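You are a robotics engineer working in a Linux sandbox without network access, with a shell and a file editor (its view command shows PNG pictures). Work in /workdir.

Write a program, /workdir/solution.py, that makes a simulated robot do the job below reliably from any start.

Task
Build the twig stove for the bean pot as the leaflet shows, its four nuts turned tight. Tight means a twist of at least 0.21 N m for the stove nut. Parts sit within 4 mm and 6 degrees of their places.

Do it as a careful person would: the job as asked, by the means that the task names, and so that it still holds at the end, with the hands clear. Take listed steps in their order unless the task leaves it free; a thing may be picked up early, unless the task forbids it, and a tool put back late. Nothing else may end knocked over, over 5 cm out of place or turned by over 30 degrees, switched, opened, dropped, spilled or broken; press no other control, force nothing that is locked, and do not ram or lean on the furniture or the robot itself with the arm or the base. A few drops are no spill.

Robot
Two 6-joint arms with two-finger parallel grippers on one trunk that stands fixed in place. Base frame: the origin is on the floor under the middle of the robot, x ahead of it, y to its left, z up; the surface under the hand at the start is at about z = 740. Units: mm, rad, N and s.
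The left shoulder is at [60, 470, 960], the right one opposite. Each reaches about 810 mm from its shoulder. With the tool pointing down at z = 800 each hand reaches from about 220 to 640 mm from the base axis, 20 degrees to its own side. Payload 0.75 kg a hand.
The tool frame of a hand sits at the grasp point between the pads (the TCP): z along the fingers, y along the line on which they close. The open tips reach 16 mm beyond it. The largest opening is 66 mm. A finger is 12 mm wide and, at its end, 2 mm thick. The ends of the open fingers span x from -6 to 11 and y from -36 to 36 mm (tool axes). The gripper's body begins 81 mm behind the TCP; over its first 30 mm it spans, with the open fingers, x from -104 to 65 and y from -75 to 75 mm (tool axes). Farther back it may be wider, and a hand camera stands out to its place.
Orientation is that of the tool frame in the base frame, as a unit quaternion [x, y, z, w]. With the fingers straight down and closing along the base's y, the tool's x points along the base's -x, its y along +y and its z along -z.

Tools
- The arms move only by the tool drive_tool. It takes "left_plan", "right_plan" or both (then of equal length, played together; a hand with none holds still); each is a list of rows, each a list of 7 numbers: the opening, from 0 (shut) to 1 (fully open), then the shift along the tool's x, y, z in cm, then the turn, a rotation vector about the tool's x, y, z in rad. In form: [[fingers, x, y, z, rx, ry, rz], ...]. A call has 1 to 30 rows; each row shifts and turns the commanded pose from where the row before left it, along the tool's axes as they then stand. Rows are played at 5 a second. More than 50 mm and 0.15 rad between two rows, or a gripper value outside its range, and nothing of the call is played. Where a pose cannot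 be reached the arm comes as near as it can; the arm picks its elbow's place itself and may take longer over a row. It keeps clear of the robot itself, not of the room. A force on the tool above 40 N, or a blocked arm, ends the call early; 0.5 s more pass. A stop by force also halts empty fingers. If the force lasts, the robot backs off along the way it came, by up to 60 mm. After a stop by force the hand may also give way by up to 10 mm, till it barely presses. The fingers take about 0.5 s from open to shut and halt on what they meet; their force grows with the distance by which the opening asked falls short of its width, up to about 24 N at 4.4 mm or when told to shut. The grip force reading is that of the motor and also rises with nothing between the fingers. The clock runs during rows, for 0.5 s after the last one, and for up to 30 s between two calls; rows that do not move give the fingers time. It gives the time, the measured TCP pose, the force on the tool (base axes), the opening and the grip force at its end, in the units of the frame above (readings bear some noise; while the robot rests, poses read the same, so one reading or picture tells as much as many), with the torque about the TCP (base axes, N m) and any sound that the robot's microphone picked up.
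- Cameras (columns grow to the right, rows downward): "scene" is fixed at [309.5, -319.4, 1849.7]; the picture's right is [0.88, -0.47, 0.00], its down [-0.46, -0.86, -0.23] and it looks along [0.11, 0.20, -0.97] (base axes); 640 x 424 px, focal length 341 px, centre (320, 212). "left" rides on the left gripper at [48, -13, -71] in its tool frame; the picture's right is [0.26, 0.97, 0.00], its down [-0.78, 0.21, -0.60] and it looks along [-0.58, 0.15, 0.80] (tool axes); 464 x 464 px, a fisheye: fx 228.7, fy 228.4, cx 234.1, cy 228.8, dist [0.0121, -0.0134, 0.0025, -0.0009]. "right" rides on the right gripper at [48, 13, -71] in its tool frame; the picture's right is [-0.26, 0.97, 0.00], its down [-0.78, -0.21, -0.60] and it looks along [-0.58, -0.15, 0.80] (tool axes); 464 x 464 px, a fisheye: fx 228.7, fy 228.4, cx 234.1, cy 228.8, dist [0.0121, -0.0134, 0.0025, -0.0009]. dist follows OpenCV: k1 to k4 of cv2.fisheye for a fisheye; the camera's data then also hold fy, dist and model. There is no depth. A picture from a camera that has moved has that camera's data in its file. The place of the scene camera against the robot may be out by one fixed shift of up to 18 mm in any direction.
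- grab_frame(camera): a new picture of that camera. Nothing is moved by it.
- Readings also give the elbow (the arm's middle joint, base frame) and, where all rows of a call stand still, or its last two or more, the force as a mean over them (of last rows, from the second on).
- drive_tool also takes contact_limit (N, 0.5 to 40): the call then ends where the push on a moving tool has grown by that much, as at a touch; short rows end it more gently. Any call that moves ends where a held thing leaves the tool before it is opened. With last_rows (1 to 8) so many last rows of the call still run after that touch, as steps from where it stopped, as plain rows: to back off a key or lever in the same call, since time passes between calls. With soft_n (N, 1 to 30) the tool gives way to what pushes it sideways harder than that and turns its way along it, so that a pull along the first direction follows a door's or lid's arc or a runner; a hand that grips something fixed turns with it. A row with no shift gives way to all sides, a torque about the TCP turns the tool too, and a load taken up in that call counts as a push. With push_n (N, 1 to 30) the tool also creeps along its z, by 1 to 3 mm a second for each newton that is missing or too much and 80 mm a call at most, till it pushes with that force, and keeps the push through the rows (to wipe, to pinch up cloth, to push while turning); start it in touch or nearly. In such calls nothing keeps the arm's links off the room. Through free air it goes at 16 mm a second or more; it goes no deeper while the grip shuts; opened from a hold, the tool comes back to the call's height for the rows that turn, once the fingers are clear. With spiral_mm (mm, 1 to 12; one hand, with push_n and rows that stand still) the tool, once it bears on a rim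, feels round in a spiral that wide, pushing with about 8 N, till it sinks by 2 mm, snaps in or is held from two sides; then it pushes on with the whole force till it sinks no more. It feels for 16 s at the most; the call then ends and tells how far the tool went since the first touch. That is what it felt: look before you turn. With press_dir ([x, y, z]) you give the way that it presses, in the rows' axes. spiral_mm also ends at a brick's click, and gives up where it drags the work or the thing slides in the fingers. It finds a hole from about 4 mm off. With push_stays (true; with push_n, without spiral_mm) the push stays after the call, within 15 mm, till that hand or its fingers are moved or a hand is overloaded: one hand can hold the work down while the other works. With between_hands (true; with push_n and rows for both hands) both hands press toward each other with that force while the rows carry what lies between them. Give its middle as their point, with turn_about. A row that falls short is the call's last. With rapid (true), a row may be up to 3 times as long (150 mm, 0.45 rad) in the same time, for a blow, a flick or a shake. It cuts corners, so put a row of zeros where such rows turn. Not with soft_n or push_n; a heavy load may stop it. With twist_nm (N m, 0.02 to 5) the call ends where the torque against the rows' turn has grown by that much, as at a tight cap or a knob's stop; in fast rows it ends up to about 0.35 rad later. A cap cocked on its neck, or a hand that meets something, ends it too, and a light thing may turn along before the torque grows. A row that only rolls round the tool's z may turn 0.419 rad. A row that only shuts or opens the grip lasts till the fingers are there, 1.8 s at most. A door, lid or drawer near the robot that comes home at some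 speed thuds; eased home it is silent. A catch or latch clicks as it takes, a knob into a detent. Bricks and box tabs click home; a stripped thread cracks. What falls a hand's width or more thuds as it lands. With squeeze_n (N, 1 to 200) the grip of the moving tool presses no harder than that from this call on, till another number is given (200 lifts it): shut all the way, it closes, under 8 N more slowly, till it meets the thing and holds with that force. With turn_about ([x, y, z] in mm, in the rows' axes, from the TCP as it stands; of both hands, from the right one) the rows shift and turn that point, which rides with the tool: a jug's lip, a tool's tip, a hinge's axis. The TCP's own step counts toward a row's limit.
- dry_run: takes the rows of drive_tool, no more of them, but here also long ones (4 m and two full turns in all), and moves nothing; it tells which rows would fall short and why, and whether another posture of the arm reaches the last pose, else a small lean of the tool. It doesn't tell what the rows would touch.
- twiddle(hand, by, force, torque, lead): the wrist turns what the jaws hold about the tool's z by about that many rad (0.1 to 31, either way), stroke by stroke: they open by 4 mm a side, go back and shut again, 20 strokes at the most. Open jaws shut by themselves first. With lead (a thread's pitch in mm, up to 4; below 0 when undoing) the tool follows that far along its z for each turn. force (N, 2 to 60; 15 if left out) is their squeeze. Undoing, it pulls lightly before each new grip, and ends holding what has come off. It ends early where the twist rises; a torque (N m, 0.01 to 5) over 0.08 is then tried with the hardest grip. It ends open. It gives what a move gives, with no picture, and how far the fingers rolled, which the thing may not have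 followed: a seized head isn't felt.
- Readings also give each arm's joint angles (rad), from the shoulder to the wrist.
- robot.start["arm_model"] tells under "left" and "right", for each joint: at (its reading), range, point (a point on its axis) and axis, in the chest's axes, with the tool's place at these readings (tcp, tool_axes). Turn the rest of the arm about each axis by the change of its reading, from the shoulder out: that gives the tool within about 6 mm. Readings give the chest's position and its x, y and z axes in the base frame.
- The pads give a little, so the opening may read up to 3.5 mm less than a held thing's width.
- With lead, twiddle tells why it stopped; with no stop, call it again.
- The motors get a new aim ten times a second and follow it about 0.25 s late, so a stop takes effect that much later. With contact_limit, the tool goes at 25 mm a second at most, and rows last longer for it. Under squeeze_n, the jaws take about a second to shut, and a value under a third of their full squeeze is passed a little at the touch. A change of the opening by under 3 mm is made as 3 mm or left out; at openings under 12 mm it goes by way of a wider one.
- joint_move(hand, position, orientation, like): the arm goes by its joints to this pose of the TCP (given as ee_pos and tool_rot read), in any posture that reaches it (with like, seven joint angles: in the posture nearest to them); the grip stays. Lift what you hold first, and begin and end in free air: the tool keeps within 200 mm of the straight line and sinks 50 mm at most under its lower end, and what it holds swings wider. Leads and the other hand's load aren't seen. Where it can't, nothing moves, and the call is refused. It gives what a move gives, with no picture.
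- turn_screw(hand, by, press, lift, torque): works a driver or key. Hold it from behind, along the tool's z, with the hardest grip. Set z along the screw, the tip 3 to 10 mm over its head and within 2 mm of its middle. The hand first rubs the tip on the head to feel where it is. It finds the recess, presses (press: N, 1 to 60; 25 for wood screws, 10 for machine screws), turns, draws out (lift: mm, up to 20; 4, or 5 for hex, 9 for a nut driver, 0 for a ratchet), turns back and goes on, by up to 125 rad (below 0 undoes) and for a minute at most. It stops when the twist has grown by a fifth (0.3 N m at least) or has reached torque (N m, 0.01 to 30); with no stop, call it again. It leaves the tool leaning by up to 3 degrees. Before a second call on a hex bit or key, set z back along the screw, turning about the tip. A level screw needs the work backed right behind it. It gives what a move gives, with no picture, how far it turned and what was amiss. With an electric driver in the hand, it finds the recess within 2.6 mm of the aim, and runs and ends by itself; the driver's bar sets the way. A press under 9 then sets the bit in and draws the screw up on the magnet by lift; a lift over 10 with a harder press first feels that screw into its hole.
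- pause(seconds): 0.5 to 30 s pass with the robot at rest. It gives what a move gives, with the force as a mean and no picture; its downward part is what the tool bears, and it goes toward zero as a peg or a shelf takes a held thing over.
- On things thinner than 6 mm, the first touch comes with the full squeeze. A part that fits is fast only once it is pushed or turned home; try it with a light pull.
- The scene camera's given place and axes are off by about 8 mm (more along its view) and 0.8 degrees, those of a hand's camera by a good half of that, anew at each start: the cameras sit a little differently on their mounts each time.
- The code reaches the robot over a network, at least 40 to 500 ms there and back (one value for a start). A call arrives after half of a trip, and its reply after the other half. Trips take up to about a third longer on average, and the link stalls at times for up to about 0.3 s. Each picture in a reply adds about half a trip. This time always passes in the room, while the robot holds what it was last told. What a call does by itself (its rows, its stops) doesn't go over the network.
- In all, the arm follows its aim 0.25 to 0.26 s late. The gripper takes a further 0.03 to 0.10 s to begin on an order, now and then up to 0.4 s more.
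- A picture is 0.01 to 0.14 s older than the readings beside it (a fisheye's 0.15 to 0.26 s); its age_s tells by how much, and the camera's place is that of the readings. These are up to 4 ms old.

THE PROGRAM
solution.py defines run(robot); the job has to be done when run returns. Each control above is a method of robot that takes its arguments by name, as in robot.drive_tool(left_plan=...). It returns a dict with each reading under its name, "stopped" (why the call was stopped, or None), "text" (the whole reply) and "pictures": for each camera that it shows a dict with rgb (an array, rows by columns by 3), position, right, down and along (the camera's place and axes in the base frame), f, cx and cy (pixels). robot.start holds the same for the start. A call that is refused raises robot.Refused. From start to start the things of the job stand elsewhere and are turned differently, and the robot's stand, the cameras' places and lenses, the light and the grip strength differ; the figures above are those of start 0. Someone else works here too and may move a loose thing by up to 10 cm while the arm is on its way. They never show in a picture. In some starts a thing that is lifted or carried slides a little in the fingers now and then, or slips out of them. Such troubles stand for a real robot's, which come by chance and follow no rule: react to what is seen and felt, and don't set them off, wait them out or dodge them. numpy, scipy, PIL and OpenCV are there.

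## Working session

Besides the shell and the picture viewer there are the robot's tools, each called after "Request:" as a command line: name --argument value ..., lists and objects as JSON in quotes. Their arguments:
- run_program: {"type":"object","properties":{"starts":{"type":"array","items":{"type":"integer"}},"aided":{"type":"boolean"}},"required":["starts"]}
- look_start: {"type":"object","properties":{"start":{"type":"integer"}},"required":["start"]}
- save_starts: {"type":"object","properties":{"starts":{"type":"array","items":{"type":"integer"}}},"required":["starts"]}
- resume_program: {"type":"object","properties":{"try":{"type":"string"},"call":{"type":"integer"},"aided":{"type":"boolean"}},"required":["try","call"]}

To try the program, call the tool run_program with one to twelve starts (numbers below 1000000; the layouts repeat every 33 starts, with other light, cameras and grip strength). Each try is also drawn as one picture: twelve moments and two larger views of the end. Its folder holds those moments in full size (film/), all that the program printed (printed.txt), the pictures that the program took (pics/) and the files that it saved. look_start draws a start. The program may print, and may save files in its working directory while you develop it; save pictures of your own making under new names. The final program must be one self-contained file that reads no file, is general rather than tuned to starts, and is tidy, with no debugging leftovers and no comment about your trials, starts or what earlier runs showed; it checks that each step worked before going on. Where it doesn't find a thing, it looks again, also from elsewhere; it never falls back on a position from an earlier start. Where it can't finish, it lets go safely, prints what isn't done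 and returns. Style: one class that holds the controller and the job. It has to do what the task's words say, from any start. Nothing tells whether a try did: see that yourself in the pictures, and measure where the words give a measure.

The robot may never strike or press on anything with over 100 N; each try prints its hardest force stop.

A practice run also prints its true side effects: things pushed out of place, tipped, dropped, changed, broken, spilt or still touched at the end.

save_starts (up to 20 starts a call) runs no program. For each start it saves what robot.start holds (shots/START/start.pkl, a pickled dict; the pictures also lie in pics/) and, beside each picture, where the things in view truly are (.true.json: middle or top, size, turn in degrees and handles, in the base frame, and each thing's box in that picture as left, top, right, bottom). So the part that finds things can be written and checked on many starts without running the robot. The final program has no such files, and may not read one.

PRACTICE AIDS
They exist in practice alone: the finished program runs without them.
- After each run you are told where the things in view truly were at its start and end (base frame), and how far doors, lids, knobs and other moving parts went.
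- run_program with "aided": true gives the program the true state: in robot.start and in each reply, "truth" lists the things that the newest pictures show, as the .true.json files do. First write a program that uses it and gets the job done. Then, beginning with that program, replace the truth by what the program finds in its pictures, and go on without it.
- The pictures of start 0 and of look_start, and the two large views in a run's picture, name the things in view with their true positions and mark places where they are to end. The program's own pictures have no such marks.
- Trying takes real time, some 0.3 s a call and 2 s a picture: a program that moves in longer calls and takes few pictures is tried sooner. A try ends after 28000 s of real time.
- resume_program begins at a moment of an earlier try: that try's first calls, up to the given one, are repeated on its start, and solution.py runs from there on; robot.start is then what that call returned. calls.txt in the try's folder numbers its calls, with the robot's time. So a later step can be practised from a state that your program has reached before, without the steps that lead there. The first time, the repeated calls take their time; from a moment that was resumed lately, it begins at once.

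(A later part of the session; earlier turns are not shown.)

```bash
cd /workdir/dev; ls; wc -l src/*.py; cat build.sh; cat src/a_head.py src/b_shape.py
```

```text
__pycache__
an.py
arms10_11.pkl
arms10_2.pkl
arms10_29.pkl
b0.py
b1.pkl
b1.py
build.sh
c1.py
common.py
dv.py
ed.py
ex.py
f1.py
f2.py
geo.py
k1.py
lib.py
m1.py
m2.py
m3.py
mv.py
old
pk.py
q1.py
q10.py
q11.py
q12.py
q13.py
q14.py
q15.py
q16.py
q17.py
q18.py
q2.py
q3.py
q4.py
q5.py
q6.py
q7.py
q8.py
q9.py
s1.py
s2.py
src
t0.py
t1.py
  114 src/a_head.py
  175 src/b_shape.py
  134 src/c_parts.py
  278 src/d_vision.py
  115 src/d_wsearch.py
  205 src/e_arm.py
   59 src/f_calib.py
  243 src/g_robot.py
   25 src/h_plan.py
 1348 total
cd /workdir/dev; cat src/*.py > lib.py
"""Builds the twig stove with two arms, guided by the hand cameras.

Lengths are in mm and angles in rad. A pose is a 4 x 4 matrix that takes points of a frame into
its parent's; a small change of pose is six numbers, a shift and a rotation vector.
"""
import itertools
from functools import cached_property

import cv2
import numpy as np
from scipy.linalg import block_diag
from scipy.spatial.transform import Rotation

cv2.setNumThreads(1)

DEG = np.pi / 180
X, Y, Z = np.eye(3)
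DOWN = np.diag([-1.0, 1, -1])


# ------------------------------------------------------------------------------------- poses

def pose(place=(0, 0, 0), turn=None):
    result = np.eye(4)
    result[:3, 3] = place
    if turn is not None:
        result[:3, :3] = turn
    return result


def poses(places, turns):
    result = np.tile(np.eye(4), (len(places), 1, 1))
    result[:, :3, 3], result[:, :3, :3] = places, turns
    return result


def rotation(vector):
    return cv2.Rodrigues(np.asarray(vector, float))[0]


def rotation_vector(matrix):
    return Rotation.from_matrix(matrix[:3, :3]).as_rotvec()


def turned(vector):
    return pose(turn=rotation(vector))


def inverse(frame):
    return pose(-frame[:3, :3].T @ frame[:3, 3], frame[:3, :3].T)


def carry(frame, points):
    return np.asarray(points) @ frame[:3, :3].T + frame[:3, 3]


def carry_all(frames, points):
    return points @ frames[:, :3, :3].transpose(0, 2, 1) + frames[:, None, :3, 3]


def from_change(change):
    return pose(change[:3], rotation(change[3:]))


def to_change(frame):
    return np.r_[frame[:3, 3], rotation_vector(frame)]


def raised(frame, height, up=Z):
    return pose(height * up) @ frame


def upright(frame, height):
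    """The frame set level at this height."""
    return pose((*frame[:2, 3], height), rotation(Z * np.arctan2(frame[1, 0], frame[0, 0])))


def spins(count):
    """So many evenly spread turns about the z axis."""
    return np.array([turned(Z * 2 * np.pi * index / count) for index in range(count)])


def grid(x0, x1, y0, y1, step):
    return np.array([(x, y, 0) for x in np.arange(x0, x1 + 1, step) for y in np.arange(y0, y1 + 1, step)], float)


def between(start, end, shares):
    """Poses on the straight way from one pose to another."""
    twist = rotation_vector(end @ inverse(start))
    return np.array([pose(start[:3, 3] + share * (end - start)[:3, 3], rotation(share * twist) @ start[:3, :3])
                     for share in shares])


def norm(vectors):
    return np.linalg.norm(vectors, axis=-1)


def unit(vectors):
    return vectors / (norm(vectors)[..., None] + 1e-12)


def adjoint(frame):
    """Takes a small change of pose from a frame into its parent."""
    result = np.kron(np.eye(2), frame[:3, :3])
    result[:3, 3:] = np.cross(frame[:3, 3], frame[:3, :3].T).T
    return result


def doubt(shift, turn, about=None):
    """Covariance of a pose; shift (mm) and turn (degrees) are deviations in the frame `about`."""
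    spread = np.diag(np.r_[np.ones(3) * shift, np.ones(3) * turn * DEG] ** 2)
    return spread if about is None else adjoint(about) @ spread @ adjoint(about).T


# ------------------------------------------------------------------------------------ shapes

class Shape:
    """A solid of boxes (x0, x1, y0, y1, z0, z1) and rods (x, y, radius, z0, z1), less bores.

    Bores are given like rods. Rings (centre, axis, radius) are further outlines on its faces.
    Between the two heights `rounded` it shows no edges.
    """

    def __init__(self, boxes=(), rods=(), bores=(), rings=(), rounded=(0, 0), step=2.5):
        boxes = np.sort(np.array(boxes, float).reshape(-1, 3, 2))
        self.low, self.high = boxes[..., 0], boxes[..., 1]
        self.rods = np.array(rods, float).reshape(-1, 5)
        self.bores = np.array(bores, float).reshape(-1, 5)
        self.rings, self.rounded, self.step = rings, rounded, step
        corners = [self.low, self.high]
        for x, y, radius, z0, z1 in self.rods:
            corners.append([[x - radius, y - radius, z0], [x + radius, y + radius, z1]])
        corners = np.vstack(corners)
        self.bounds = np.array([corners.min(0), corners.max(0)])
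        self.middle = self.bounds.mean(0)
        self.radius = norm(self.bounds[1] - self.middle)

    @staticmethod
    def _rod_distance(points, rods):
        across = np.hypot(points[:, None, 0] - rods[:, 0], points[:, None, 1] - rods[:, 1]) - rods[:, 2]
        along = np.maximum(rods[:, 3] - points[:, None, 2], points[:, None, 2] - rods[:, 4])
        outside = np.hypot(np.maximum(across, 0), np.maximum(along, 0))
        return (outside + np.minimum(np.maximum(across, along), 0)).min(1, initial=1e6)

    def distance(self, points):
        """Distance of each point from the surface, below zero inside."""
        beyond = np.maximum(self.low - points[:, None], points[:, None] - self.high)
        boxes = norm(np.maximum(beyond, 0)) + np.minimum(beyond.max(2), 0)
        solid = np.minimum(boxes.min(1, initial=1e6), self._rod_distance(points, self.rods))
        return np.maximum(solid, -self._rod_distance(points, self.bores))

    def _line(self, start, end):
        count = max(1, round(norm(end - start) / self.step))
        share = (np.arange(count)[:, None] + 0.5) / count
        return start + share * (end - start), np.tile((end - start) / count, (count, 1))

    def _circle(self, centre, axis, radius):
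        count = max(12, round(2 * np.pi * radius / self.step))
        angle = np.arange(count)[:, None] * 2 * np.pi / count
        first = np.roll(axis, 1)
        outward = np.cos(angle) * first + np.sin(angle) * np.cross(axis, first)
        return centre + radius * outward, np.cross(axis, outward) * 2 * np.pi * radius / count, outward

    @cached_property
    def creases(self):
        """Points on the solid's edges, each with the short piece of edge that it stands for."""
        pieces = []
        for low, high in zip(self.low, self.high):
            for axis, first, second in itertools.product(range(3), (0, 1), (0, 1)):
                start = np.where(np.roll([0, first, second], axis), high, low)
                end = np.where(np.roll([1, first, second], axis), high, low)
                points, runs = self._line(start, end)
                pieces.append((points, runs, np.tile(np.roll(Y, axis), (len(points), 1))))
        for x, y, radius, *heights in np.vstack([self.rods, self.bores]):
            pieces += [self._circle(np.array([x, y, z]), Z, radius) for z in heights]
        points, runs, first = (np.vstack(column) for column in zip(*pieces))
        second = np.cross(unit(runs), first)
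        filled = sum(self.distance(points + a * first + b * second) < 0
                     for a, b in itertools.product((-0.2, 0.2), repeat=2))
        rings = [self._circle(np.array(centre, float), axis, radius) for centre, axis, radius in self.rings]
        return (np.vstack([points[filled % 2 == 1]] + [ring[0] for ring in rings]),
                np.vstack([runs[filled % 2 == 1]] + [ring[1] for ring in rings]))

    def outline(self, eye):
        """The edges, and the flanks of the rods as seen from this point."""
        pieces = [self.creases]
        for x, y, radius, z0, z1 in self.rods:
            away = np.hypot(eye[0] - x, eye[1] - y)
            if away > 1.2 * radius:
                for side in (-1, 1):
                    angle = np.arctan2(eye[1] - y, eye[0] - x) + side * np.arccos(radius / away)
                    foot = np.array([x + radius * np.cos(angle), y + radius * np.sin(angle), 0])
                    pieces.append(self._line(foot + z0 * Z, foot + z1 * Z))
        points, runs = (np.vstack(column) for column in zip(*pieces))
        sharp = (points[:, 2] <= self.rounded[0]) | (points[:, 2] >= self.rounded[1])
        return points[sharp], runs[sharp]

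    @cached_property
    def balls(self):
        """Balls (x, y, z, radius) of no size along the edges, which stand for the solid on a move."""
        points = self.creases[0]
        points = points[np.unique(np.round(points / 7), axis=0, return_index=True)[1]]
        return np.c_[points, np.zeros(len(points))]

    @staticmethod
    def _through_circles(points, ways, rods):
        dx, dy = points[:, :1] - rods[:, 0], points[:, 1:2] - rods[:, 1]
        square = ways[:, :1] ** 2 + ways[:, 1:2] ** 2
        nearest = -(dx * ways[:, :1] + dy * ways[:, 1:2]) / square
        half = np.sqrt(np.maximum(nearest ** 2 - (dx * dx + dy * dy - rods[:, 2] ** 2) / square, 0))
        return nearest - half, nearest + half

    @staticmethod
    def _through_slabs(points, ways, low, high):
        enter, leave = 0.0, np.inf
        for axis in range(points.shape[1]):
            first = (low[:, axis] - points[:, axis, None]) / ways[:, axis, None]
            second = (high[:, axis] - points[:, axis, None]) / ways[:, axis, None]
            enter = np.maximum(enter, np.minimum(first, second))
            leave = np.minimum(leave, np.maximum(first, second))
        return enter, leave

    def hides(self, points, eye, margin=-0.05):
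        """Which points the solid, grown by the margin, hides from the eye."""
        ways = unit(eye - points) + 1e-9
        enter, leave = self._through_slabs(points, ways, self.bounds[:1] - margin, self.bounds[1:] + margin)
        hidden = (enter < leave)[:, 0]
        if not hidden.any():
            return hidden
        points, ways = points[hidden], ways[hidden]
        rods = self.rods + margin * np.array([0, 0, 1, -1, 1])
        box_in, box_out = self._through_slabs(points, ways, self.low - margin, self.high + margin)
        end_in, end_out = self._through_slabs(points[:, 2:], ways[:, 2:], rods[:, 3:4], rods[:, 4:])
        rod_in, rod_out = self._through_circles(points, ways, rods)
        enter = np.hstack([box_in, np.maximum(end_in, rod_in)])
        leave = np.hstack([box_out, np.minimum(end_out, rod_out)])
        struck = (enter < leave) & (enter < norm(eye - points)[:, None])
        for bore in self.bores - margin * np.array([0, 0, 1, 0, 0]):
            bore_in, bore_out = self._through_circles(points, ways, bore[None])
            struck &= (enter < bore_in) | (leave > bore_out)
        hidden[hidden] = struck.any(1)
        return hidden


class Thing:
    """A shape at a pose. A part of the stove also has a kind and, once it is fitted, a seat."""

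    def __init__(self, shape, frame, kind=None):
        self.shape, self.pose, self.kind, self.seat = shape, frame, kind, None

    @property
    def middle(self):
        return carry(self.pose, self.shape.middle)


class Place:
    """Where a part can be put: a pose on the base or the board, into which it is guided from the height `entry`."""

    def __init__(self, host, frame, entry, penalty=0.0):
        self.host, self.frame, self.entry, self.penalty = host, frame, entry, penalty

    @property
    def pose(self):
        return self.host.pose @ self.frame


def screened(points, eye, things):
    """Which of the points the things hide from the eye."""
    hidden = np.zeros(len(points), bool)
    for thing in things:
        back = inverse(thing.pose)
        hidden |= thing.shape.hides(carry(back, points), carry(back, eye), 0.7)
    return hidden


def clearance(frames, balls, things, most=30.0):
    """For each frame, the least gap between the things and the balls that ride in that frame."""
    centres = carry_all(frames, balls[:, :3])
    radii = np.broadcast_to(balls[:, 3], centres.shape[:2])
    gaps = np.full(radii.shape, most)
    for thing in things:
        near = norm(centres - thing.middle) < thing.shape.radius + radii + gaps
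        local = carry(inverse(thing.pose), centres[near])
        close = norm(local - np.clip(local, *thing.shape.bounds)) <= np.maximum(radii[near] + gaps[near], 0)
        near[near] = close
        gaps[near] = np.minimum(gaps[near], thing.shape.distance(local[close]) - radii[near])
    return gaps.min(1)
```

```bash
cd /workdir/dev; cat src/c_parts.py
```

```text
# ------------------------------------------------------------------------------------- parts

def mirrored(boxes):
    """The boxes and their mirror images to the left and right."""
    return [(x0, x1, side * y0, side * y1, z0, z1) for x0, x1, y0, y1, z0, z1 in boxes for side in SIDES]


def all_round(boxes):
    """The boxes and their copies on the other three sides of a square."""
    result = list(boxes)
    for _ in range(3):
        boxes = [(-y0, -y1, x0, x1, z0, z1) for x0, x1, y0, y1, z0, z1 in boxes]
        result += boxes
    return result


SIDES = (-1, 1)
TABLE, BOARD_TOP = 740.0, 752.0
STUDS = [(75 * x, 75 * y) for x in SIDES for y in SIDES]
REST_HOLES = [(61, 0), (0, 61), (-61, 0), (0, -61)]
VENTS = [((14.5 * index, 1.5 * side, 89), Y, 2.7) for index in range(-3, 4) for side in SIDES]

BRICK_RACKS, WALL_RACKS = (-130, -178, -226), (-273, -313, -353, -393)
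STRIP_HOLES = (-135, -185, -235, -285, -339, -381)

SLAB_AND_STRIP = [(-160, 160, -425, 425, -12, 0), (-100, -70, -401, -115, 0, 16)]
BOARD = Shape(
    SLAB_AND_STRIP
    + [(30, 120, y + 2 * side, y + 6.5 * side, 0, 20) for y in WALL_RACKS for side in SIDES]
    + [(50, 110, y + 11 * side, y + 16 * side, 0, 18) for y in BRICK_RACKS for side in SIDES],
    bores=[(-85, y, 4.5, 0.3, 16) for y in STRIP_HOLES])
BASE = Shape(
    [(-134.3, 87, -87.2, 87.2, 10.5, 20.1), (69.5, 72, -47, 47, 20, 30.2)]
    + mirrored([(-47, 47, 69.5, 72, 20, 30.2), (46, 72, 44.4, 47, 20, 30.2),
                (44.4, 47, 46, 72, 20, 30.2), (-47, -44.4, 46, 72, 20, 30.2)])
    + all_round([(46, 48.5, -48.5, 48.5, 20, 30.2), (68.2, 82, 68.2, 82, 20, 120)]
                + mirrored([(60.5, 75, 69.5, 72.6, 20, 119), (60.5, 75, 77.5, 80.5, 20, 119)])),
    [(x, y, 3, 120, 139) for x, y in STUDS] + [(-113.2, 21 * side, 9, 20, 33.8) for side in SIDES],
    [(-113.2, 21 * side, 4.5, 20.1, 33.8) for side in SIDES])
PAN = Shape([(-44, 44, -44, 44, 0, 2)] + all_round([(42, 44, -44, 44, 0, 22)]))
GRATE = Shape([(-44, 44, 13.33 * index - 4, 13.33 * index + 4, 8, 13.2) for index in range(-3, 4)]
              + [(33 * side, 44 * side, -44, 44, 8, 13.2) for side in SIDES] + [(-17.7, 17.7, -3.6, 3.6, 13, 29)]
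              + all_round([(33, 40, 33, 40, 0, 8)]))
BRICK = Shape([(-43, 43, -9, 9, 0, 86)])
WALL = Shape([(-67, 67, -1.5, 1.5, 0, 99)], rings=VENTS)
FRONT = Shape([(-67, 67, -1.5, 1.5, 0, 31), (-67, 67, -1.5, 1.5, 79.3, 99)]
              + [(34 * side, 67 * side, -1.5, 1.5, 0, 99) for side in SIDES], rings=VENTS)
TOP = Shape([(-87, 87, -87, 87, 0, 3)], [(0, 0, 42.1, 3, 19)],
            [(0, 0, 39, 0, 19)] + [(x, y, 4.5, 0, 3) for x, y in STUDS] + [(x, y, 4.8, 0, 3) for x, y in REST_HOLES])
NUT = Shape(rods=[(0, 0, 8, 0, 3.8), (0, 0, 13.8, 3.8, 15)], bores=[(0, 0, 3.7, 0, 15)], step=0.8)
REST = Shape(rods=[(0, 0, 3.6, 0, 13), (0, 0, 9.5, 13, 41), (0, 0, 7.2, 41, 45)], rounded=(40.9, 44.9), step=0.8)
BAR = Shape([(-28.7, 28.7, -5.9, 5.9, 23.8, 36)], [(21 * side, 0, 3.5, 0, 23.8) for side in SIDES], step=1)
RACKED_BOXES = ([(37, 123, y - 9, y + 9, 0, 86) for y in BRICK_RACKS]
                + [(8, 142, y - 1.5, y + 1.5, 0, 99) for y in WALL_RACKS])
RACKED = Shape(RACKED_BOXES)
LAID_BOARD = Shape(SLAB_AND_STRIP + RACKED_BOXES + [(-27, 147, 241, 415, 10, 13)])
LEAFLET = Shape([(185, 450, -20, 540, -12, 320)])
WALL_AND_SILL = Shape([(-300, 1000, -700, -615, 0, 1800), (-300, 1000, -700, -545, 1140, 1240)])
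TABLE_TOP = Shape([(180, 1000, -900, 900, TABLE - 40, TABLE)])
STAND = Shape([(-200, 183, -650, 650, 700, 836)], [(60, 470 * side, 70, 836, 1000) for side in SIDES])
GRIPPER = Shape([(-30, 30, -78, 78, -115, -81), (30, 68, -30, 30, -95, -62), (-108, 0, -30, 30, -150, -85),
                 (-38, 38, -50, 50, -235, -115)])
PINCH = np.array([4.0, 0, 11])


def at(x, y, z, heading=0):
    return pose((x, y, z), rotation(Z * heading * DEG))


class Kind:
    """What all parts of one sort have in common.

    folds: in how many turns about its z axis the part is the same; None if it is round
    seats: its places on the base
    racks: the places on the board that are made for it
    leans: the turns (degrees) by which it may be tipped when it lies about
    pinches: points by which to take it, each with the heading of the fingers' flats and the width between them
    tilts: by how many degrees the hand may lean, about the line on which the fingers close
    gape: the room to leave at each finger
    entry: the height over its seat at which it begins to be guided
    fall: the height over its seat at which it is let go
    """

    def __init__(self, name, shape, folds, seats, racks, leans, pinches, tilts, gape, entry, fall=0):
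        self.name, self.shape, self.seats, self.racks = name, shape, seats, racks
        self.gape, self.entry, self.fall = gape, entry, fall
        self.round, self.small = folds is None, shape.radius < 50
        self.folds = spins(folds or 20)
        self.stances = [stance for lean in [0 * X, *leans] for stance in self._stances(lean)]
        self.grips, self.widths, self.strains = map(np.array, zip(*[
            (at(*point, heading) @ pose(turn=rotation(Y * tilt * DEG) @ DOWN) @ pose(-PINCH), width,
             (tilt / 40) ** 2 + 0.3 * rank)
            for rank, group in enumerate(pinches) for point, heading, width in group
            for tilt in sorted({side * tilt for tilt in tilts for side in SIDES})]))

    def squared(self, frame):
        """The same pose; a round part's is turned about its axis so that its y axis is level."""
        return frame @ turned(Z * np.arctan2(frame[2, 1], frame[2, 0])) if self.round else frame

    def _stances(self, lean):
        """The part, tipped like this, with its middle over the origin and its foot on the ground, in all headings."""
        frame = turned(lean * DEG) @ pose(-self.shape.middle)
        frames = spins(24 if self.small else 48) @ raised(frame, -carry(frame, self.shape.creases[0])[:, 2].min())
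        return frames if norm(lean) % 180 else frames[:len(frames) // len(self.folds)]


PANS = Kind("ash pan", PAN, 4, [at(0, 0, 20)], [at(95, 165, 0)], [],
            [[((0, 43, 17.5), heading, 2) for heading in (0, 180)]], (0, 15, 30, 45), gape=10, entry=10.2, fall=1)
GRATES = Kind("fire grate", GRATE, 2, [at(0, 0, 34)], [at(-30, 165, 0)], [12 * X, 12 * Y],
              [[((0, 0, 22.5), 0, 7.2)], [((0, 0, 22.5), 90, 35.4)]], (0, 15, 30, 45), gape=11, entry=8)
BRICKS = Kind("fire brick", BRICK, 2, [at(59, 0, 20, 90), at(0, 59, 20), at(0, -59, 20)],
              [at(80, y, 0) for y in BRICK_RACKS], [90 * X],
              [[((0, 0, 74), 0, 18)], [((14 * side, 0, 74), 0, 18) for side in SIDES]], (0, 15, 30, 40, 50),
              gape=7, entry=10.2)
EDGE_PINCHES = [[((x * side, 0, 89), 0, 3) for side in SIDES] for x in (0, 15, 30)]
WALLS = Kind("stove wall", WALL, 2, [at(75, 0, 20, 90), at(0, 75, 20), at(0, -75, 20)],
             [at(75, y, 0) for y in WALL_RACKS[1:]], [90 * X], EDGE_PINCHES, (0, 15, 30, 40, 50),
             gape=8, entry=99, fall=6)
FRONTS = Kind("stove front", FRONT, 2, [at(-75, 0, 20, 90)], [at(75, WALL_RACKS[0], 0)], [90 * X],
              EDGE_PINCHES, (0, 15, 30, 40, 50), gape=8, entry=99, fall=2)
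TOPS = Kind("stove top", TOP, 4, [at(0, 0, 120)], [at(60, 328, 10)], [],
            [[(rotation(Z * around * DEG) @ (0, 40.5, 11.5), around + heading, 3.3)
              for around in (0, 30, 60) for heading in (0, 180)]], (0, 12, 24, 36), gape=9, entry=19)
NUTS = Kind("stove nut", NUT, None, [at(x, y, 123) for x, y in STUDS], [], [22 * X, 45 * X, 68 * X, 90 * X, 180 * X],
            [[((0, 0, 11), 0, 27)]], (0, 10, 20, 30, 40, 50), gape=9, entry=16, fall=8)
RESTS = Kind("pot rest", REST, None, [at(x, y, 110) for x, y in REST_HOLES],
             [at(-85, y, 3) for y in STRIP_HOLES[:4]], [70 * X, 90 * X, 180 * X],
             [[((0, 0, 33), 0, 19)]], (0, 12, 24, 36, 48, 60), gape=10, entry=13, fall=1)
BARS = Kind("twig bar", BAR, 2, [at(-113.2, 0, 20, 90)], [at(-85, np.mean(STRIP_HOLES[4:]), 0, 90)],
            [17 * Y, 65 * X, 90 * X, 115 * X, 180 * X],
            [[((0, 0, 32), 0, 11.8)], [((0, 0, 32), 90, 57.4)]], (0, 12, 24, 36, 48, 60), gape=10, entry=13.8, fall=1)
STEPS = [PANS, GRATES, BRICKS, WALLS, FRONTS, TOPS, NUTS, RESTS, BARS]
```

```bash
cd /workdir/dev; cat src/d_vision.py src/d_wsearch.py
```

```text
# ---------------------------------------------------------------------------------- pictures

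class Picture:
    """A camera's picture and its edges; `frame` is the pose of the camera."""

    DIRECTIONS = 8
    CONTRAST = 0.025
    PINHOLE = (1 / 3, 2 / 15, 17 / 315, 62 / 2835)

    def __init__(self, data):
        rgb = np.asarray(data["rgb"], np.float32)
        self.rgb = np.asarray(data["rgb"], np.uint8) #DEV
        axes = np.array([data["right"], data["down"], data["along"]]).T
        self.frame = pose(data["position"], Rotation.from_matrix(axes).as_matrix())
        self.focal = np.array([data["f"], data.get("fy", data["f"])], np.float32)
        self.centre = np.array([data["cx"], data["cy"]], np.float32)
        self.bend = np.float32([*data.get("dist", self.PINHOLE)[::-1], 1])
        rows, columns = np.indices(rgb.shape[:2])
        self.clear = np.hypot(columns - self.centre[0], rows - self.centre[1]) < 1.065 * self.focal[0]
        self.clear[[0, 1, -2, -1]] = self.clear[:, [0, 1, -2, -1]] = False
        self.shade = cv2.GaussianBlur(np.log(rgb + 60), (0, 0), 0.6)
        self.arm = self.joints = None

    @property
    def eye(self):
        return self.frame[:3, 3]

    def cover(self, corners):
        """Masks what a convex piece with these corners hides."""
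        depth = unit(corners.mean(0))
        flat = corners / (corners @ depth)[:, None]
        rim = flat[cv2.convexHull(np.float32(np.cross(flat, depth)[:, :2]), returnPoints=False)[:, 0]]
        rim = np.linspace(rim, np.roll(rim, -1, 0), 6, endpoint=False, axis=1).reshape(-1, 3)
        border = [np.round(self.pixels(rim)).astype(np.int32)]
        hidden = cv2.fillPoly(np.zeros(self.clear.shape, np.uint8), border, 1)
        self.clear &= cv2.polylines(hidden, border, True, 1, 5) == 0

    def pixels(self, points):
        """Where points of the camera's frame show."""
        aside = np.sqrt(points[..., 0] ** 2 + points[..., 1] ** 2 + 1e-12)
        angle = np.arctan2(aside, points[..., 2])
        scale = angle * np.polyval(self.bend, np.minimum(angle, 1.4) ** 2) / aside
        return points[..., :2] * scale[..., None] * self.focal + self.centre

    def cells(self, pixels):
        rows, columns = self.clear.shape
        return (np.clip(pixels[..., 1] + 0.5, 0, rows - 1).astype(int),
                np.clip(pixels[..., 0] + 0.5, 0, columns - 1).astype(int))

    def shows(self, points, things=()):
        """Which points of the base frame are in view."""
        shown = self.clear[self.cells(self.pixels(carry(inverse(self.frame), points)))]
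        shown[shown] = ~screened(points[shown], self.eye, things)
        return shown

    def _worth(self, strength):
        return strength ** 2 / (strength ** 2 + self.CONTRAST ** 2)

    @cached_property
    def edge_nearness(self):
        """For each direction, a map that is high on edges that face that way and fades off them."""
        across = cv2.Sobel(self.shade, -1, 1, 0, scale=1 / 8)
        down = cv2.Sobel(self.shade, -1, 0, 1, scale=1 / 8)
        mean = np.full((1, 3), 1 / 3)
        xx, yy, xy = (cv2.transform(a * b, mean) for a, b in ((across, across), (down, down), (across, down)))
        strength, facing = np.sqrt(xx + yy), np.arctan2(2 * xy, xx - yy) / 2
        rows, columns = np.indices(strength.shape, np.float32)
        dx, dy = np.cos(facing), np.sin(facing)
        beside = np.maximum(cv2.remap(strength, columns + dx, rows + dy, cv2.INTER_LINEAR),
                            cv2.remap(strength, columns - dx, rows - dy, cv2.INTER_LINEAR))
        crest = (strength >= beside) & self.clear
        worth, facing = self._worth(strength[crest]), facing[crest]
        kernels = [cv2.getStructuringElement(kind, (3, 3)) for kind in (cv2.MORPH_CROSS, cv2.MORPH_RECT)]
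        maps = np.zeros((self.DIRECTIONS, *strength.shape), np.float32)
        for index, layer in enumerate(maps):
            layer[crest] = worth * np.cos(facing - index * np.pi / self.DIRECTIONS) ** 8
            for kernel in kernels * 3:
                np.maximum(layer, 0.72 * cv2.dilate(layer, kernel), out=layer)
        maps[:, ~self.clear] = 0.2
        return maps

    def enclosure(self, known):
        """A map that is high inside small closed outlines, other than those of the known things."""
        explained = np.zeros(self.edge_nearness.shape, np.uint8)
        for thing in known:
            trace = Trace(self, thing.shape, thing.pose, [other for other in known if other is not thing], 3000)
            explained[(trace.facing, *self.cells(self.pixels(carry(trace.back @ thing.pose, trace.points))))] = 1
        explained |= np.roll(explained, 1, 0) | np.roll(explained, -1, 0)
        narrow, long = [], []
        for index, layer in enumerate(self.edge_nearness):
            layer = np.maximum(layer - 0.3, 0) / 0.7 * (cv2.dilate(explained[index], np.ones((7, 7))) == 0)
            way, sides = rotation(Z * index * np.pi / self.DIRECTIONS)[:2, 0], []
            for reach in (15, -15, 26, -26):
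                ends = np.round(26 + np.outer([2 * np.sign(reach), reach], way)).astype(int).tolist()
                sides.append(cv2.dilate(layer, cv2.line(np.zeros((53, 53), np.uint8), *ends, 1)).clip(0))
            narrow.append(np.sqrt(sides[0] * sides[1]))
            long.append((sides[2] + sides[3]) / 2)
        return np.sqrt(cv2.GaussianBlur(np.max(narrow * np.roll(long, self.DIRECTIONS // 2, 0), 0), (0, 0), 1.5))

    def edges_across(self, pixels, normals, reach):
        """Offsets and worth of the edges that cross each normal within so many pixels."""
        offsets = np.arange(-reach - 1, reach + 1.1, 0.5)
        line = pixels[:, None] + offsets[:, None] * normals[:, None]
        aside = (normals[:, ::-1] * [1.2, -1.2])[:, None]
        left, middle, right = (cv2.remap(self.shade, (line + side * aside).astype(np.float32), None, cv2.INTER_CUBIC)
                               for side in (-1, 0, 1))
        profile = (left + middle + right) / 3
        strength = norm(profile[:, 2:] - profile[:, :-2]) / 3 ** 0.5
        skew = norm(right - left)[:, 2:-2] / 3 ** 0.5 / 2.4
        before, peak, after = strength[:, :-2], strength[:, 1:-1], strength[:, 2:]
        crest = (peak > before) & (peak >= after) & (skew < 0.7 * peak) & self.clear[self.cells(line[:, 2:-2])]
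        worth = self._worth(peak) * crest * (peak / (strength.max(1, keepdims=True) + 1e-9)) ** 0.3
        places = offsets[2:-2] + crest * 0.25 * (after - before) / np.maximum(2 * peak - before - after, 1e-9)
        best = np.argsort(-worth, axis=1)[:, :3]
        return np.take_along_axis(places, best, 1), np.take_along_axis(worth, best, 1)


class Trace:
    """Evenly spread points of as much of a shape's outline as a picture can show."""

    def __init__(self, picture, shape, frame, others, most):
        self.picture, self.back = picture, inverse(picture.frame)
        eye, seen = carry(inverse(frame), picture.eye), self.back @ frame
        points, runs = shape.outline(eye)
        pixels = picture.pixels(carry(seen, points))
        strokes = picture.pixels(carry(seen, points + runs)) - pixels
        lengths = norm(strokes) * picture.clear[picture.cells(pixels)]
        spacing = max(2.0, lengths.sum() / most)
        chosen = np.diff(np.floor(np.cumsum(np.minimum(lengths, spacing)) / spacing), prepend=0) > 0
        chosen[chosen] = ~shape.hides(points[chosen], eye)
        chosen[chosen] = ~screened(carry(frame, points[chosen]), picture.eye, others)
        self.points, self.runs = points[chosen], runs[chosen]
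        self.length = np.maximum(lengths[chosen], spacing).sum()
        facing = np.arctan2(-strokes[chosen, 0], strokes[chosen, 1]) / np.pi
        self.facing = np.round(facing * picture.DIRECTIONS).astype(int) % picture.DIRECTIONS

    def __len__(self):
        return len(self.points)

    def nearness(self, frames):
        """For each of some poses near the trace's own, how near its points lie to edges, summed up."""
        pixels = self.picture.pixels(carry_all(np.float32(self.back @ frames), np.float32(self.points)))
        return self.picture.edge_nearness[(self.facing, *self.picture.cells(pixels))].sum(1)

    def project(self, frame):
        """Pixels and normals of the points, and how the pixels move with the pose."""
        frame = self.back @ frame
        seen = carry(frame, self.points)
        pixels = self.picture.pixels(seen)
        slope = np.stack([self.picture.pixels(seen + 0.01 * axis) - pixels for axis in frame[:3, :3].T], -1) * 100
        along = unit(np.einsum("nij,nj->ni", slope, self.runs))
        return pixels, along[:, ::-1] * [1, -1], np.concatenate([slope, np.cross(self.points[:, None], slope)], 2)

    def edges(self, frame, reach):
        """How the points move across the outline with the pose, and the edges that lie that way.

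        At a short reach, an edge counts only for the line of the outline that it is nearest to.
        """
        pixels, normals, motion = self.project(frame)
        motion = np.einsum("ni,nij->nj", normals, motion)
        places, worth = self.picture.edges_across(pixels, normals, reach)
        if reach <= 3:
            pixels, normals = np.float32(pixels), np.float32(normals)
            tangents = normals[:, ::-1] * np.float32([1, -1])
            across, along = (ways @ pixels.T - (ways * pixels).sum(1, keepdims=True) for ways in (normals, tangents))
            across *= (np.abs(along) < 0.6 * self.length / len(self)) & (np.abs(normals @ normals.T) > 0.9)
            worth *= places < 0.6 * np.where(across > 0.8, across, np.inf).min(1, keepdims=True)
            worth *= places > 0.6 * np.where(across < -0.8, across, -np.inf).max(1, keepdims=True)
        return motion, places, worth


class Match:
    """A shape's pose as fitted to pictures.

    `share` is how much of its visible outline lies on their edges, `length` that outline's length
    in pixels, `information` what the pictures alone tell of the pose, and `surprise` how far the
    pose is from the one expected, in squared deviations.
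    """

    def __init__(self, frame, share=0.0, length=0.0, information=np.zeros((6, 6)), surprise=0.0):
        self.pose, self.share, self.length = frame, share, length
        self.information, self.surprise = information, surprise

    @property
    def merit(self):
        return self.share - 0.002 * self.surprise


class Fit:
    """Fits a shape to the edges of some pictures, near a guess of its pose with a given covariance."""

    def __init__(self, pictures, shape, guess, spread, others=()):
        self.pictures, self.shape, self.others = pictures, shape, others
        self.guess, self.spread, self.firmness = guess, spread, np.linalg.inv(spread)

    def _traces(self, frame, most):
        most = max(100, most / max(1, len(self.pictures)))
        traces = (Trace(picture, self.shape, frame, self.others, most) for picture in self.pictures)
        return [trace for trace in traces if len(trace) >= 10]

    def _search(self, traces, count):
        """Promising poses, by annealed random search."""
        random, total = np.random.default_rng(0), sum(map(len, traces))
        root = np.linalg.cholesky(self.spread)
        scaled = np.vstack([trace.project(self.guess)[2] for trace in traces]).reshape(-1, 6) @ root
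        sizes, ways = np.linalg.eigh(scaled.T @ scaled / total)
        sizes, root = np.sqrt(np.maximum(sizes, 1e-9)), root @ ways

        def frames(draws):
            changes = draws @ root.T
            return self.guess @ poses(changes[:, :3], Rotation.from_rotvec(changes[:, 3:]).as_matrix())

        def scores(draws):
            tried = frames(draws)
            return sum(trace.nearness(tried) for trace in traces) / total - 0.002 * (draws ** 2).sum(1)

        draws = random.normal(size=(int(np.clip(12 * np.prod(1 + sizes / 2), 200, 2500)), 6))
        draws[0] = 0
        values = scores(draws)
        for keep, tries, stride in ((24, 16, 3.0), (14, 20, 2.0), (8, 24, 1.2), (count, 30, 0.7)):
            leaders = []
            for index in np.argsort(-values)[:200]:
                if len(leaders) < keep and (norm((draws[leaders] - draws[index]) * sizes) > 2.5).all():
                    leaders.append(index)
            steps = random.normal(size=(len(leaders), tries, 6)) * np.minimum(0.6 * stride / sizes, 0.6)
            steps[:, 0] = 0
            trials = draws[leaders, None] + steps
            values = scores(trials.reshape(-1, 6)).reshape(-1, tries)
            draws, values = trials[np.arange(len(leaders)), values.argmax(1)], values.max(1)
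        return list(frames(draws[values > 0.8 * values.max() - 0.01]))

    def _settle(self, traces, frame, widths):
        """Draws the outline onto the nearest edges, heeding ever nearer ones."""
        edges = [trace.edges(frame, round(2 * widths[0] + 1)) for trace in traces]
        motion, places, worth = (np.vstack(column) for column in zip(*edges))
        before, change = to_change(inverse(self.guess) @ frame), np.zeros(6)
        trust = min(1.0, 150 / len(places)) / 0.6 ** 2
        for width in widths:
            misses = places - (motion @ change)[:, None]
            likely = worth * np.exp(-0.5 * (misses / width) ** 2)
            weights = likely / (likely.sum(1, keepdims=True) + 0.15) * trust
            information = motion.T @ (weights.sum(1)[:, None] * motion)
            pull = motion.T @ (weights * misses).sum(1) - self.firmness @ (before + change)
            change = change + np.linalg.solve(information + self.firmness, pull)
        share = (worth * np.exp(-0.5 * ((places - (motion @ change)[:, None]) / 0.9) ** 2)).max(1).mean()
        length, total = sum(trace.length for trace in traces), before + change
        return Match(frame @ from_change(change), share, length, information, total @ self.firmness @ total)

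    def best(self, rivals=4):
        """The best match, after so many rival poses have been followed up."""
        few, traces = self._traces(self.guess, 220), self._traces(self.guess, 450)
        if not few or not traces:
            return Match(self.guess)
        starts = self._search(few, rivals) + [self.guess]
        best = max((self._settle(traces, start, (2, 2, 1.5, 1.5, 1, 1, 1)) for start in starts), key=merit)
        traces = self._traces(best.pose, 900)
        if not traces:
            return Match(self.guess)
        for widths in ((1.5, 1.5, 1.2, 1, 1), (1, 0.8, 0.7, 0.7), (0.7, 0.7, 0.7)):
            best = self._settle(traces, best.pose, widths)
        return best


def merit(match):
    return match.merit


def scan(pictures, shape, stances, places, others=(), most=60):
    """Tries each stance of the shape at all of some neighbouring places; gives scores and poses, best first."""
    found = []
    for stance in stances:
        frames = poses(places + stance[:3, 3], stance[:3, :3])
        traces = [Trace(picture, shape, pose(places.mean(0)) @ stance, others, most) for picture in pictures]
        scores = sum(trace.nearness(frames) for trace in traces) / (sum(map(len, traces)) + 10)
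        found.append((scores.max(), frames[scores.argmax()]))
    return sorted(found, key=lambda pair: -pair[0])


def nearest_views(pictures, point, things, count=4):
    showing = [picture for picture in pictures if picture.shows(point[None], things)[0]]
    return sorted(showing, key=lambda picture: norm(picture.eye - point))[:count]


class Search:
    """Looks for loose parts on and around the board, in pictures from several sides."""

    AREA, STEP = (-260, 260, -540, 540), 4
    DECKS = {BOARD: 0, BASE: 20, TOP: 3}

    def __init__(self, pictures, board, known):
        self.pictures, self.board, self.known = pictures, board, list(known)
        self.spots = carry(board.pose, grid(*self.AREA, self.STEP))
        self.layout = (self.AREA[1] - self.AREA[0]) // self.STEP + 1, -1
        self.views = np.zeros(len(self.spots))
        self.wanted, self.leads = [], []

    def ground(self, points):
        """The height of what a thing would lie on at each of these points."""
        heights = np.full(len(points), TABLE)
        for thing in self.known:
            if thing.shape in self.DECKS:
                local, (low, high) = carry(inverse(thing.pose), points)[:, :2], thing.shape.bounds[:, :2]
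                over = ((local > low) & (local < high)).all(1)
                heights = np.maximum(heights, over * (thing.pose[2, 3] + self.DECKS[thing.shape]))
        return heights

    def peaks(self, values, places, size, count, least):
        values = cv2.GaussianBlur(values.reshape(self.layout), (0, 0), size / self.STEP).ravel()
        found = []
        while len(found) < count and values.max() > least:
            found.append(places[values.argmax()])
            values[norm(places - found[-1]) < 18 + 2 * size] = 0
        return found

    def hints(self, size, count):
        """The likeliest places of unknown things of this size."""
        outlined = [thing for thing in self.known if thing.kind or thing.shape in self.DECKS]
        self.spots[:, 2] = self.ground(self.spots)
        points = np.vstack([self.spots + height * Z for height in (10, 20, 30)])
        votes, views = np.zeros(len(points)), np.zeros(len(points))
        for picture in self.pictures:
            weights = np.clip((450 - norm(points - picture.eye)) / 130, 0, 1)
            shown = (weights > 0) & (points[:, 0] > 195)
            shown[shown] = picture.shows(points[shown], self.known)
            cells = picture.cells(picture.pixels(carry(inverse(picture.frame), points[shown])))
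            votes[shown] += weights[shown] * picture.enclosure(outlined)[cells]
            views[shown] += weights[shown]
        self.views = views.reshape(3, -1).mean(0)
        votes = (votes / (views + 0.4)).reshape(3, -1) ** 2
        return self.peaks(votes.max(0), self.spots + np.outer(10 + 10 * votes.argmax(0), Z), size, count, 0.02)

    def blind_spots(self, margin, count):
        """The places that the pictures show least, of those within the margin around the board."""
        around = BOARD.distance(carry(inverse(self.board.pose), self.spots)) < margin
        unseen = np.clip(2 - self.views, 0, 2) ** 2 * around * (self.spots[:, 0] > 195)
        return self.peaks(unseen, self.spots + 15 * Z, 35, count, 0.1)

    def identify(self, kind, place):
        """The best match of such a part about this place, in any of its stances."""
        pictures = nearest_views(self.pictures, place, self.known)
        if not pictures:
            return Match(pose(place))
        reach = 0.55 * kind.shape.radius
        offsets = grid(-reach, reach, -reach, reach, 3 if kind.small else 4)
        heights = self.ground(place + 1.5 * offsets)
        places = np.vstack([offsets + (*place[:2], height)
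                            for height in np.linspace(heights.min(), heights.max(), 3 if np.ptp(heights) else 1)])
        guesses = scan(pictures[:3], kind.shape, kind.stances, places, self.near(place), 50 if kind.small else 150)
        spread = doubt(2, 7, pose(kind.shape.middle))
        return max((Fit(pictures, kind.shape, guess, spread, self.near(place)).best(2)
                    for score, guess in guesses[:3] if score >= 0.85 * guesses[0][0]), key=merit)

    def near(self, place):
        return [thing for thing in self.known if thing.shape.distance(carry(inverse(thing.pose), [place]))[0] < 90]

    def accept(self, kind, match, least):
        """Takes a match for a wanted part if its share is good enough and it lies where nothing else does."""
        part = Thing(kind.shape, match.pose, kind)
        fits = (kind in self.wanted and match.share > least and match.length > 100
                and not any(other.kind and norm(other.middle - part.middle) < 20 for other in self.known)
                and part.middle[2] > self.ground(part.middle[None])[0] - 1
                and clearance(part.pose[None], kind.shape.balls, self.known)[0] > -7)
        self.log.append((kind.name, match.share, match.length, part.middle, fits)) #DEV
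        if fits:
            self.known.append(part)
            self.wanted.remove(kind)
        return fits

    def find(self, kinds):
        """As many parts of this list of kinds as the pictures show."""
        self.wanted, before = list(kinds), len(self.known)
        self.log = [] #DEV
        large = [kind for kind in STEPS[::-1] if kind in kinds and not kind.small]
        racked, weak = [Thing(kind.shape, self.board.pose @ rack, kind) for kind in large for rack in kind.racks], []
        for guess in racked:
            others = [thing for thing in self.known[:before] + racked if norm(thing.middle - guess.middle) > 15]
            pictures = nearest_views(self.pictures, carry(guess.pose, (guess.shape.bounds[1] + 2) * Z), others)
            weak.append((guess.kind, Fit(pictures, guess.shape, guess.pose, doubt((3, 3, 1), 2), others).best()))
            self.accept(*weak[-1], 0.55 if guess.kind in (PANS, GRATES) else 0.42)
        for group in [[kind] for kind in large] + [[kind for kind in STEPS if kind.small]]:
            if set(group) & set(self.wanted):
                for place in self.hints(*((4, 10 + len(self.wanted)) if group[0].small else (22, 7))):
                    matches = [(kind, self.identify(kind, place)) for kind in group if kind in self.wanted]
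                    if matches:
                        weak.append(max(matches, key=lambda pair: pair[1].merit))
                        self.accept(*weak[-1], 0.56)
                for kind, match in sorted(weak, key=lambda pair: -pair[1].merit):
                    if kind in group and not self.accept(kind, match, 0.48) and kind in self.wanted:
                        self.leads.append(carry(match.pose, kind.shape.middle))
        self.leads = [lead for lead in self.leads if clearance(pose(lead)[None], np.zeros((1, 4)), self.known)[0] > 3]
        return self.known[before:]
```

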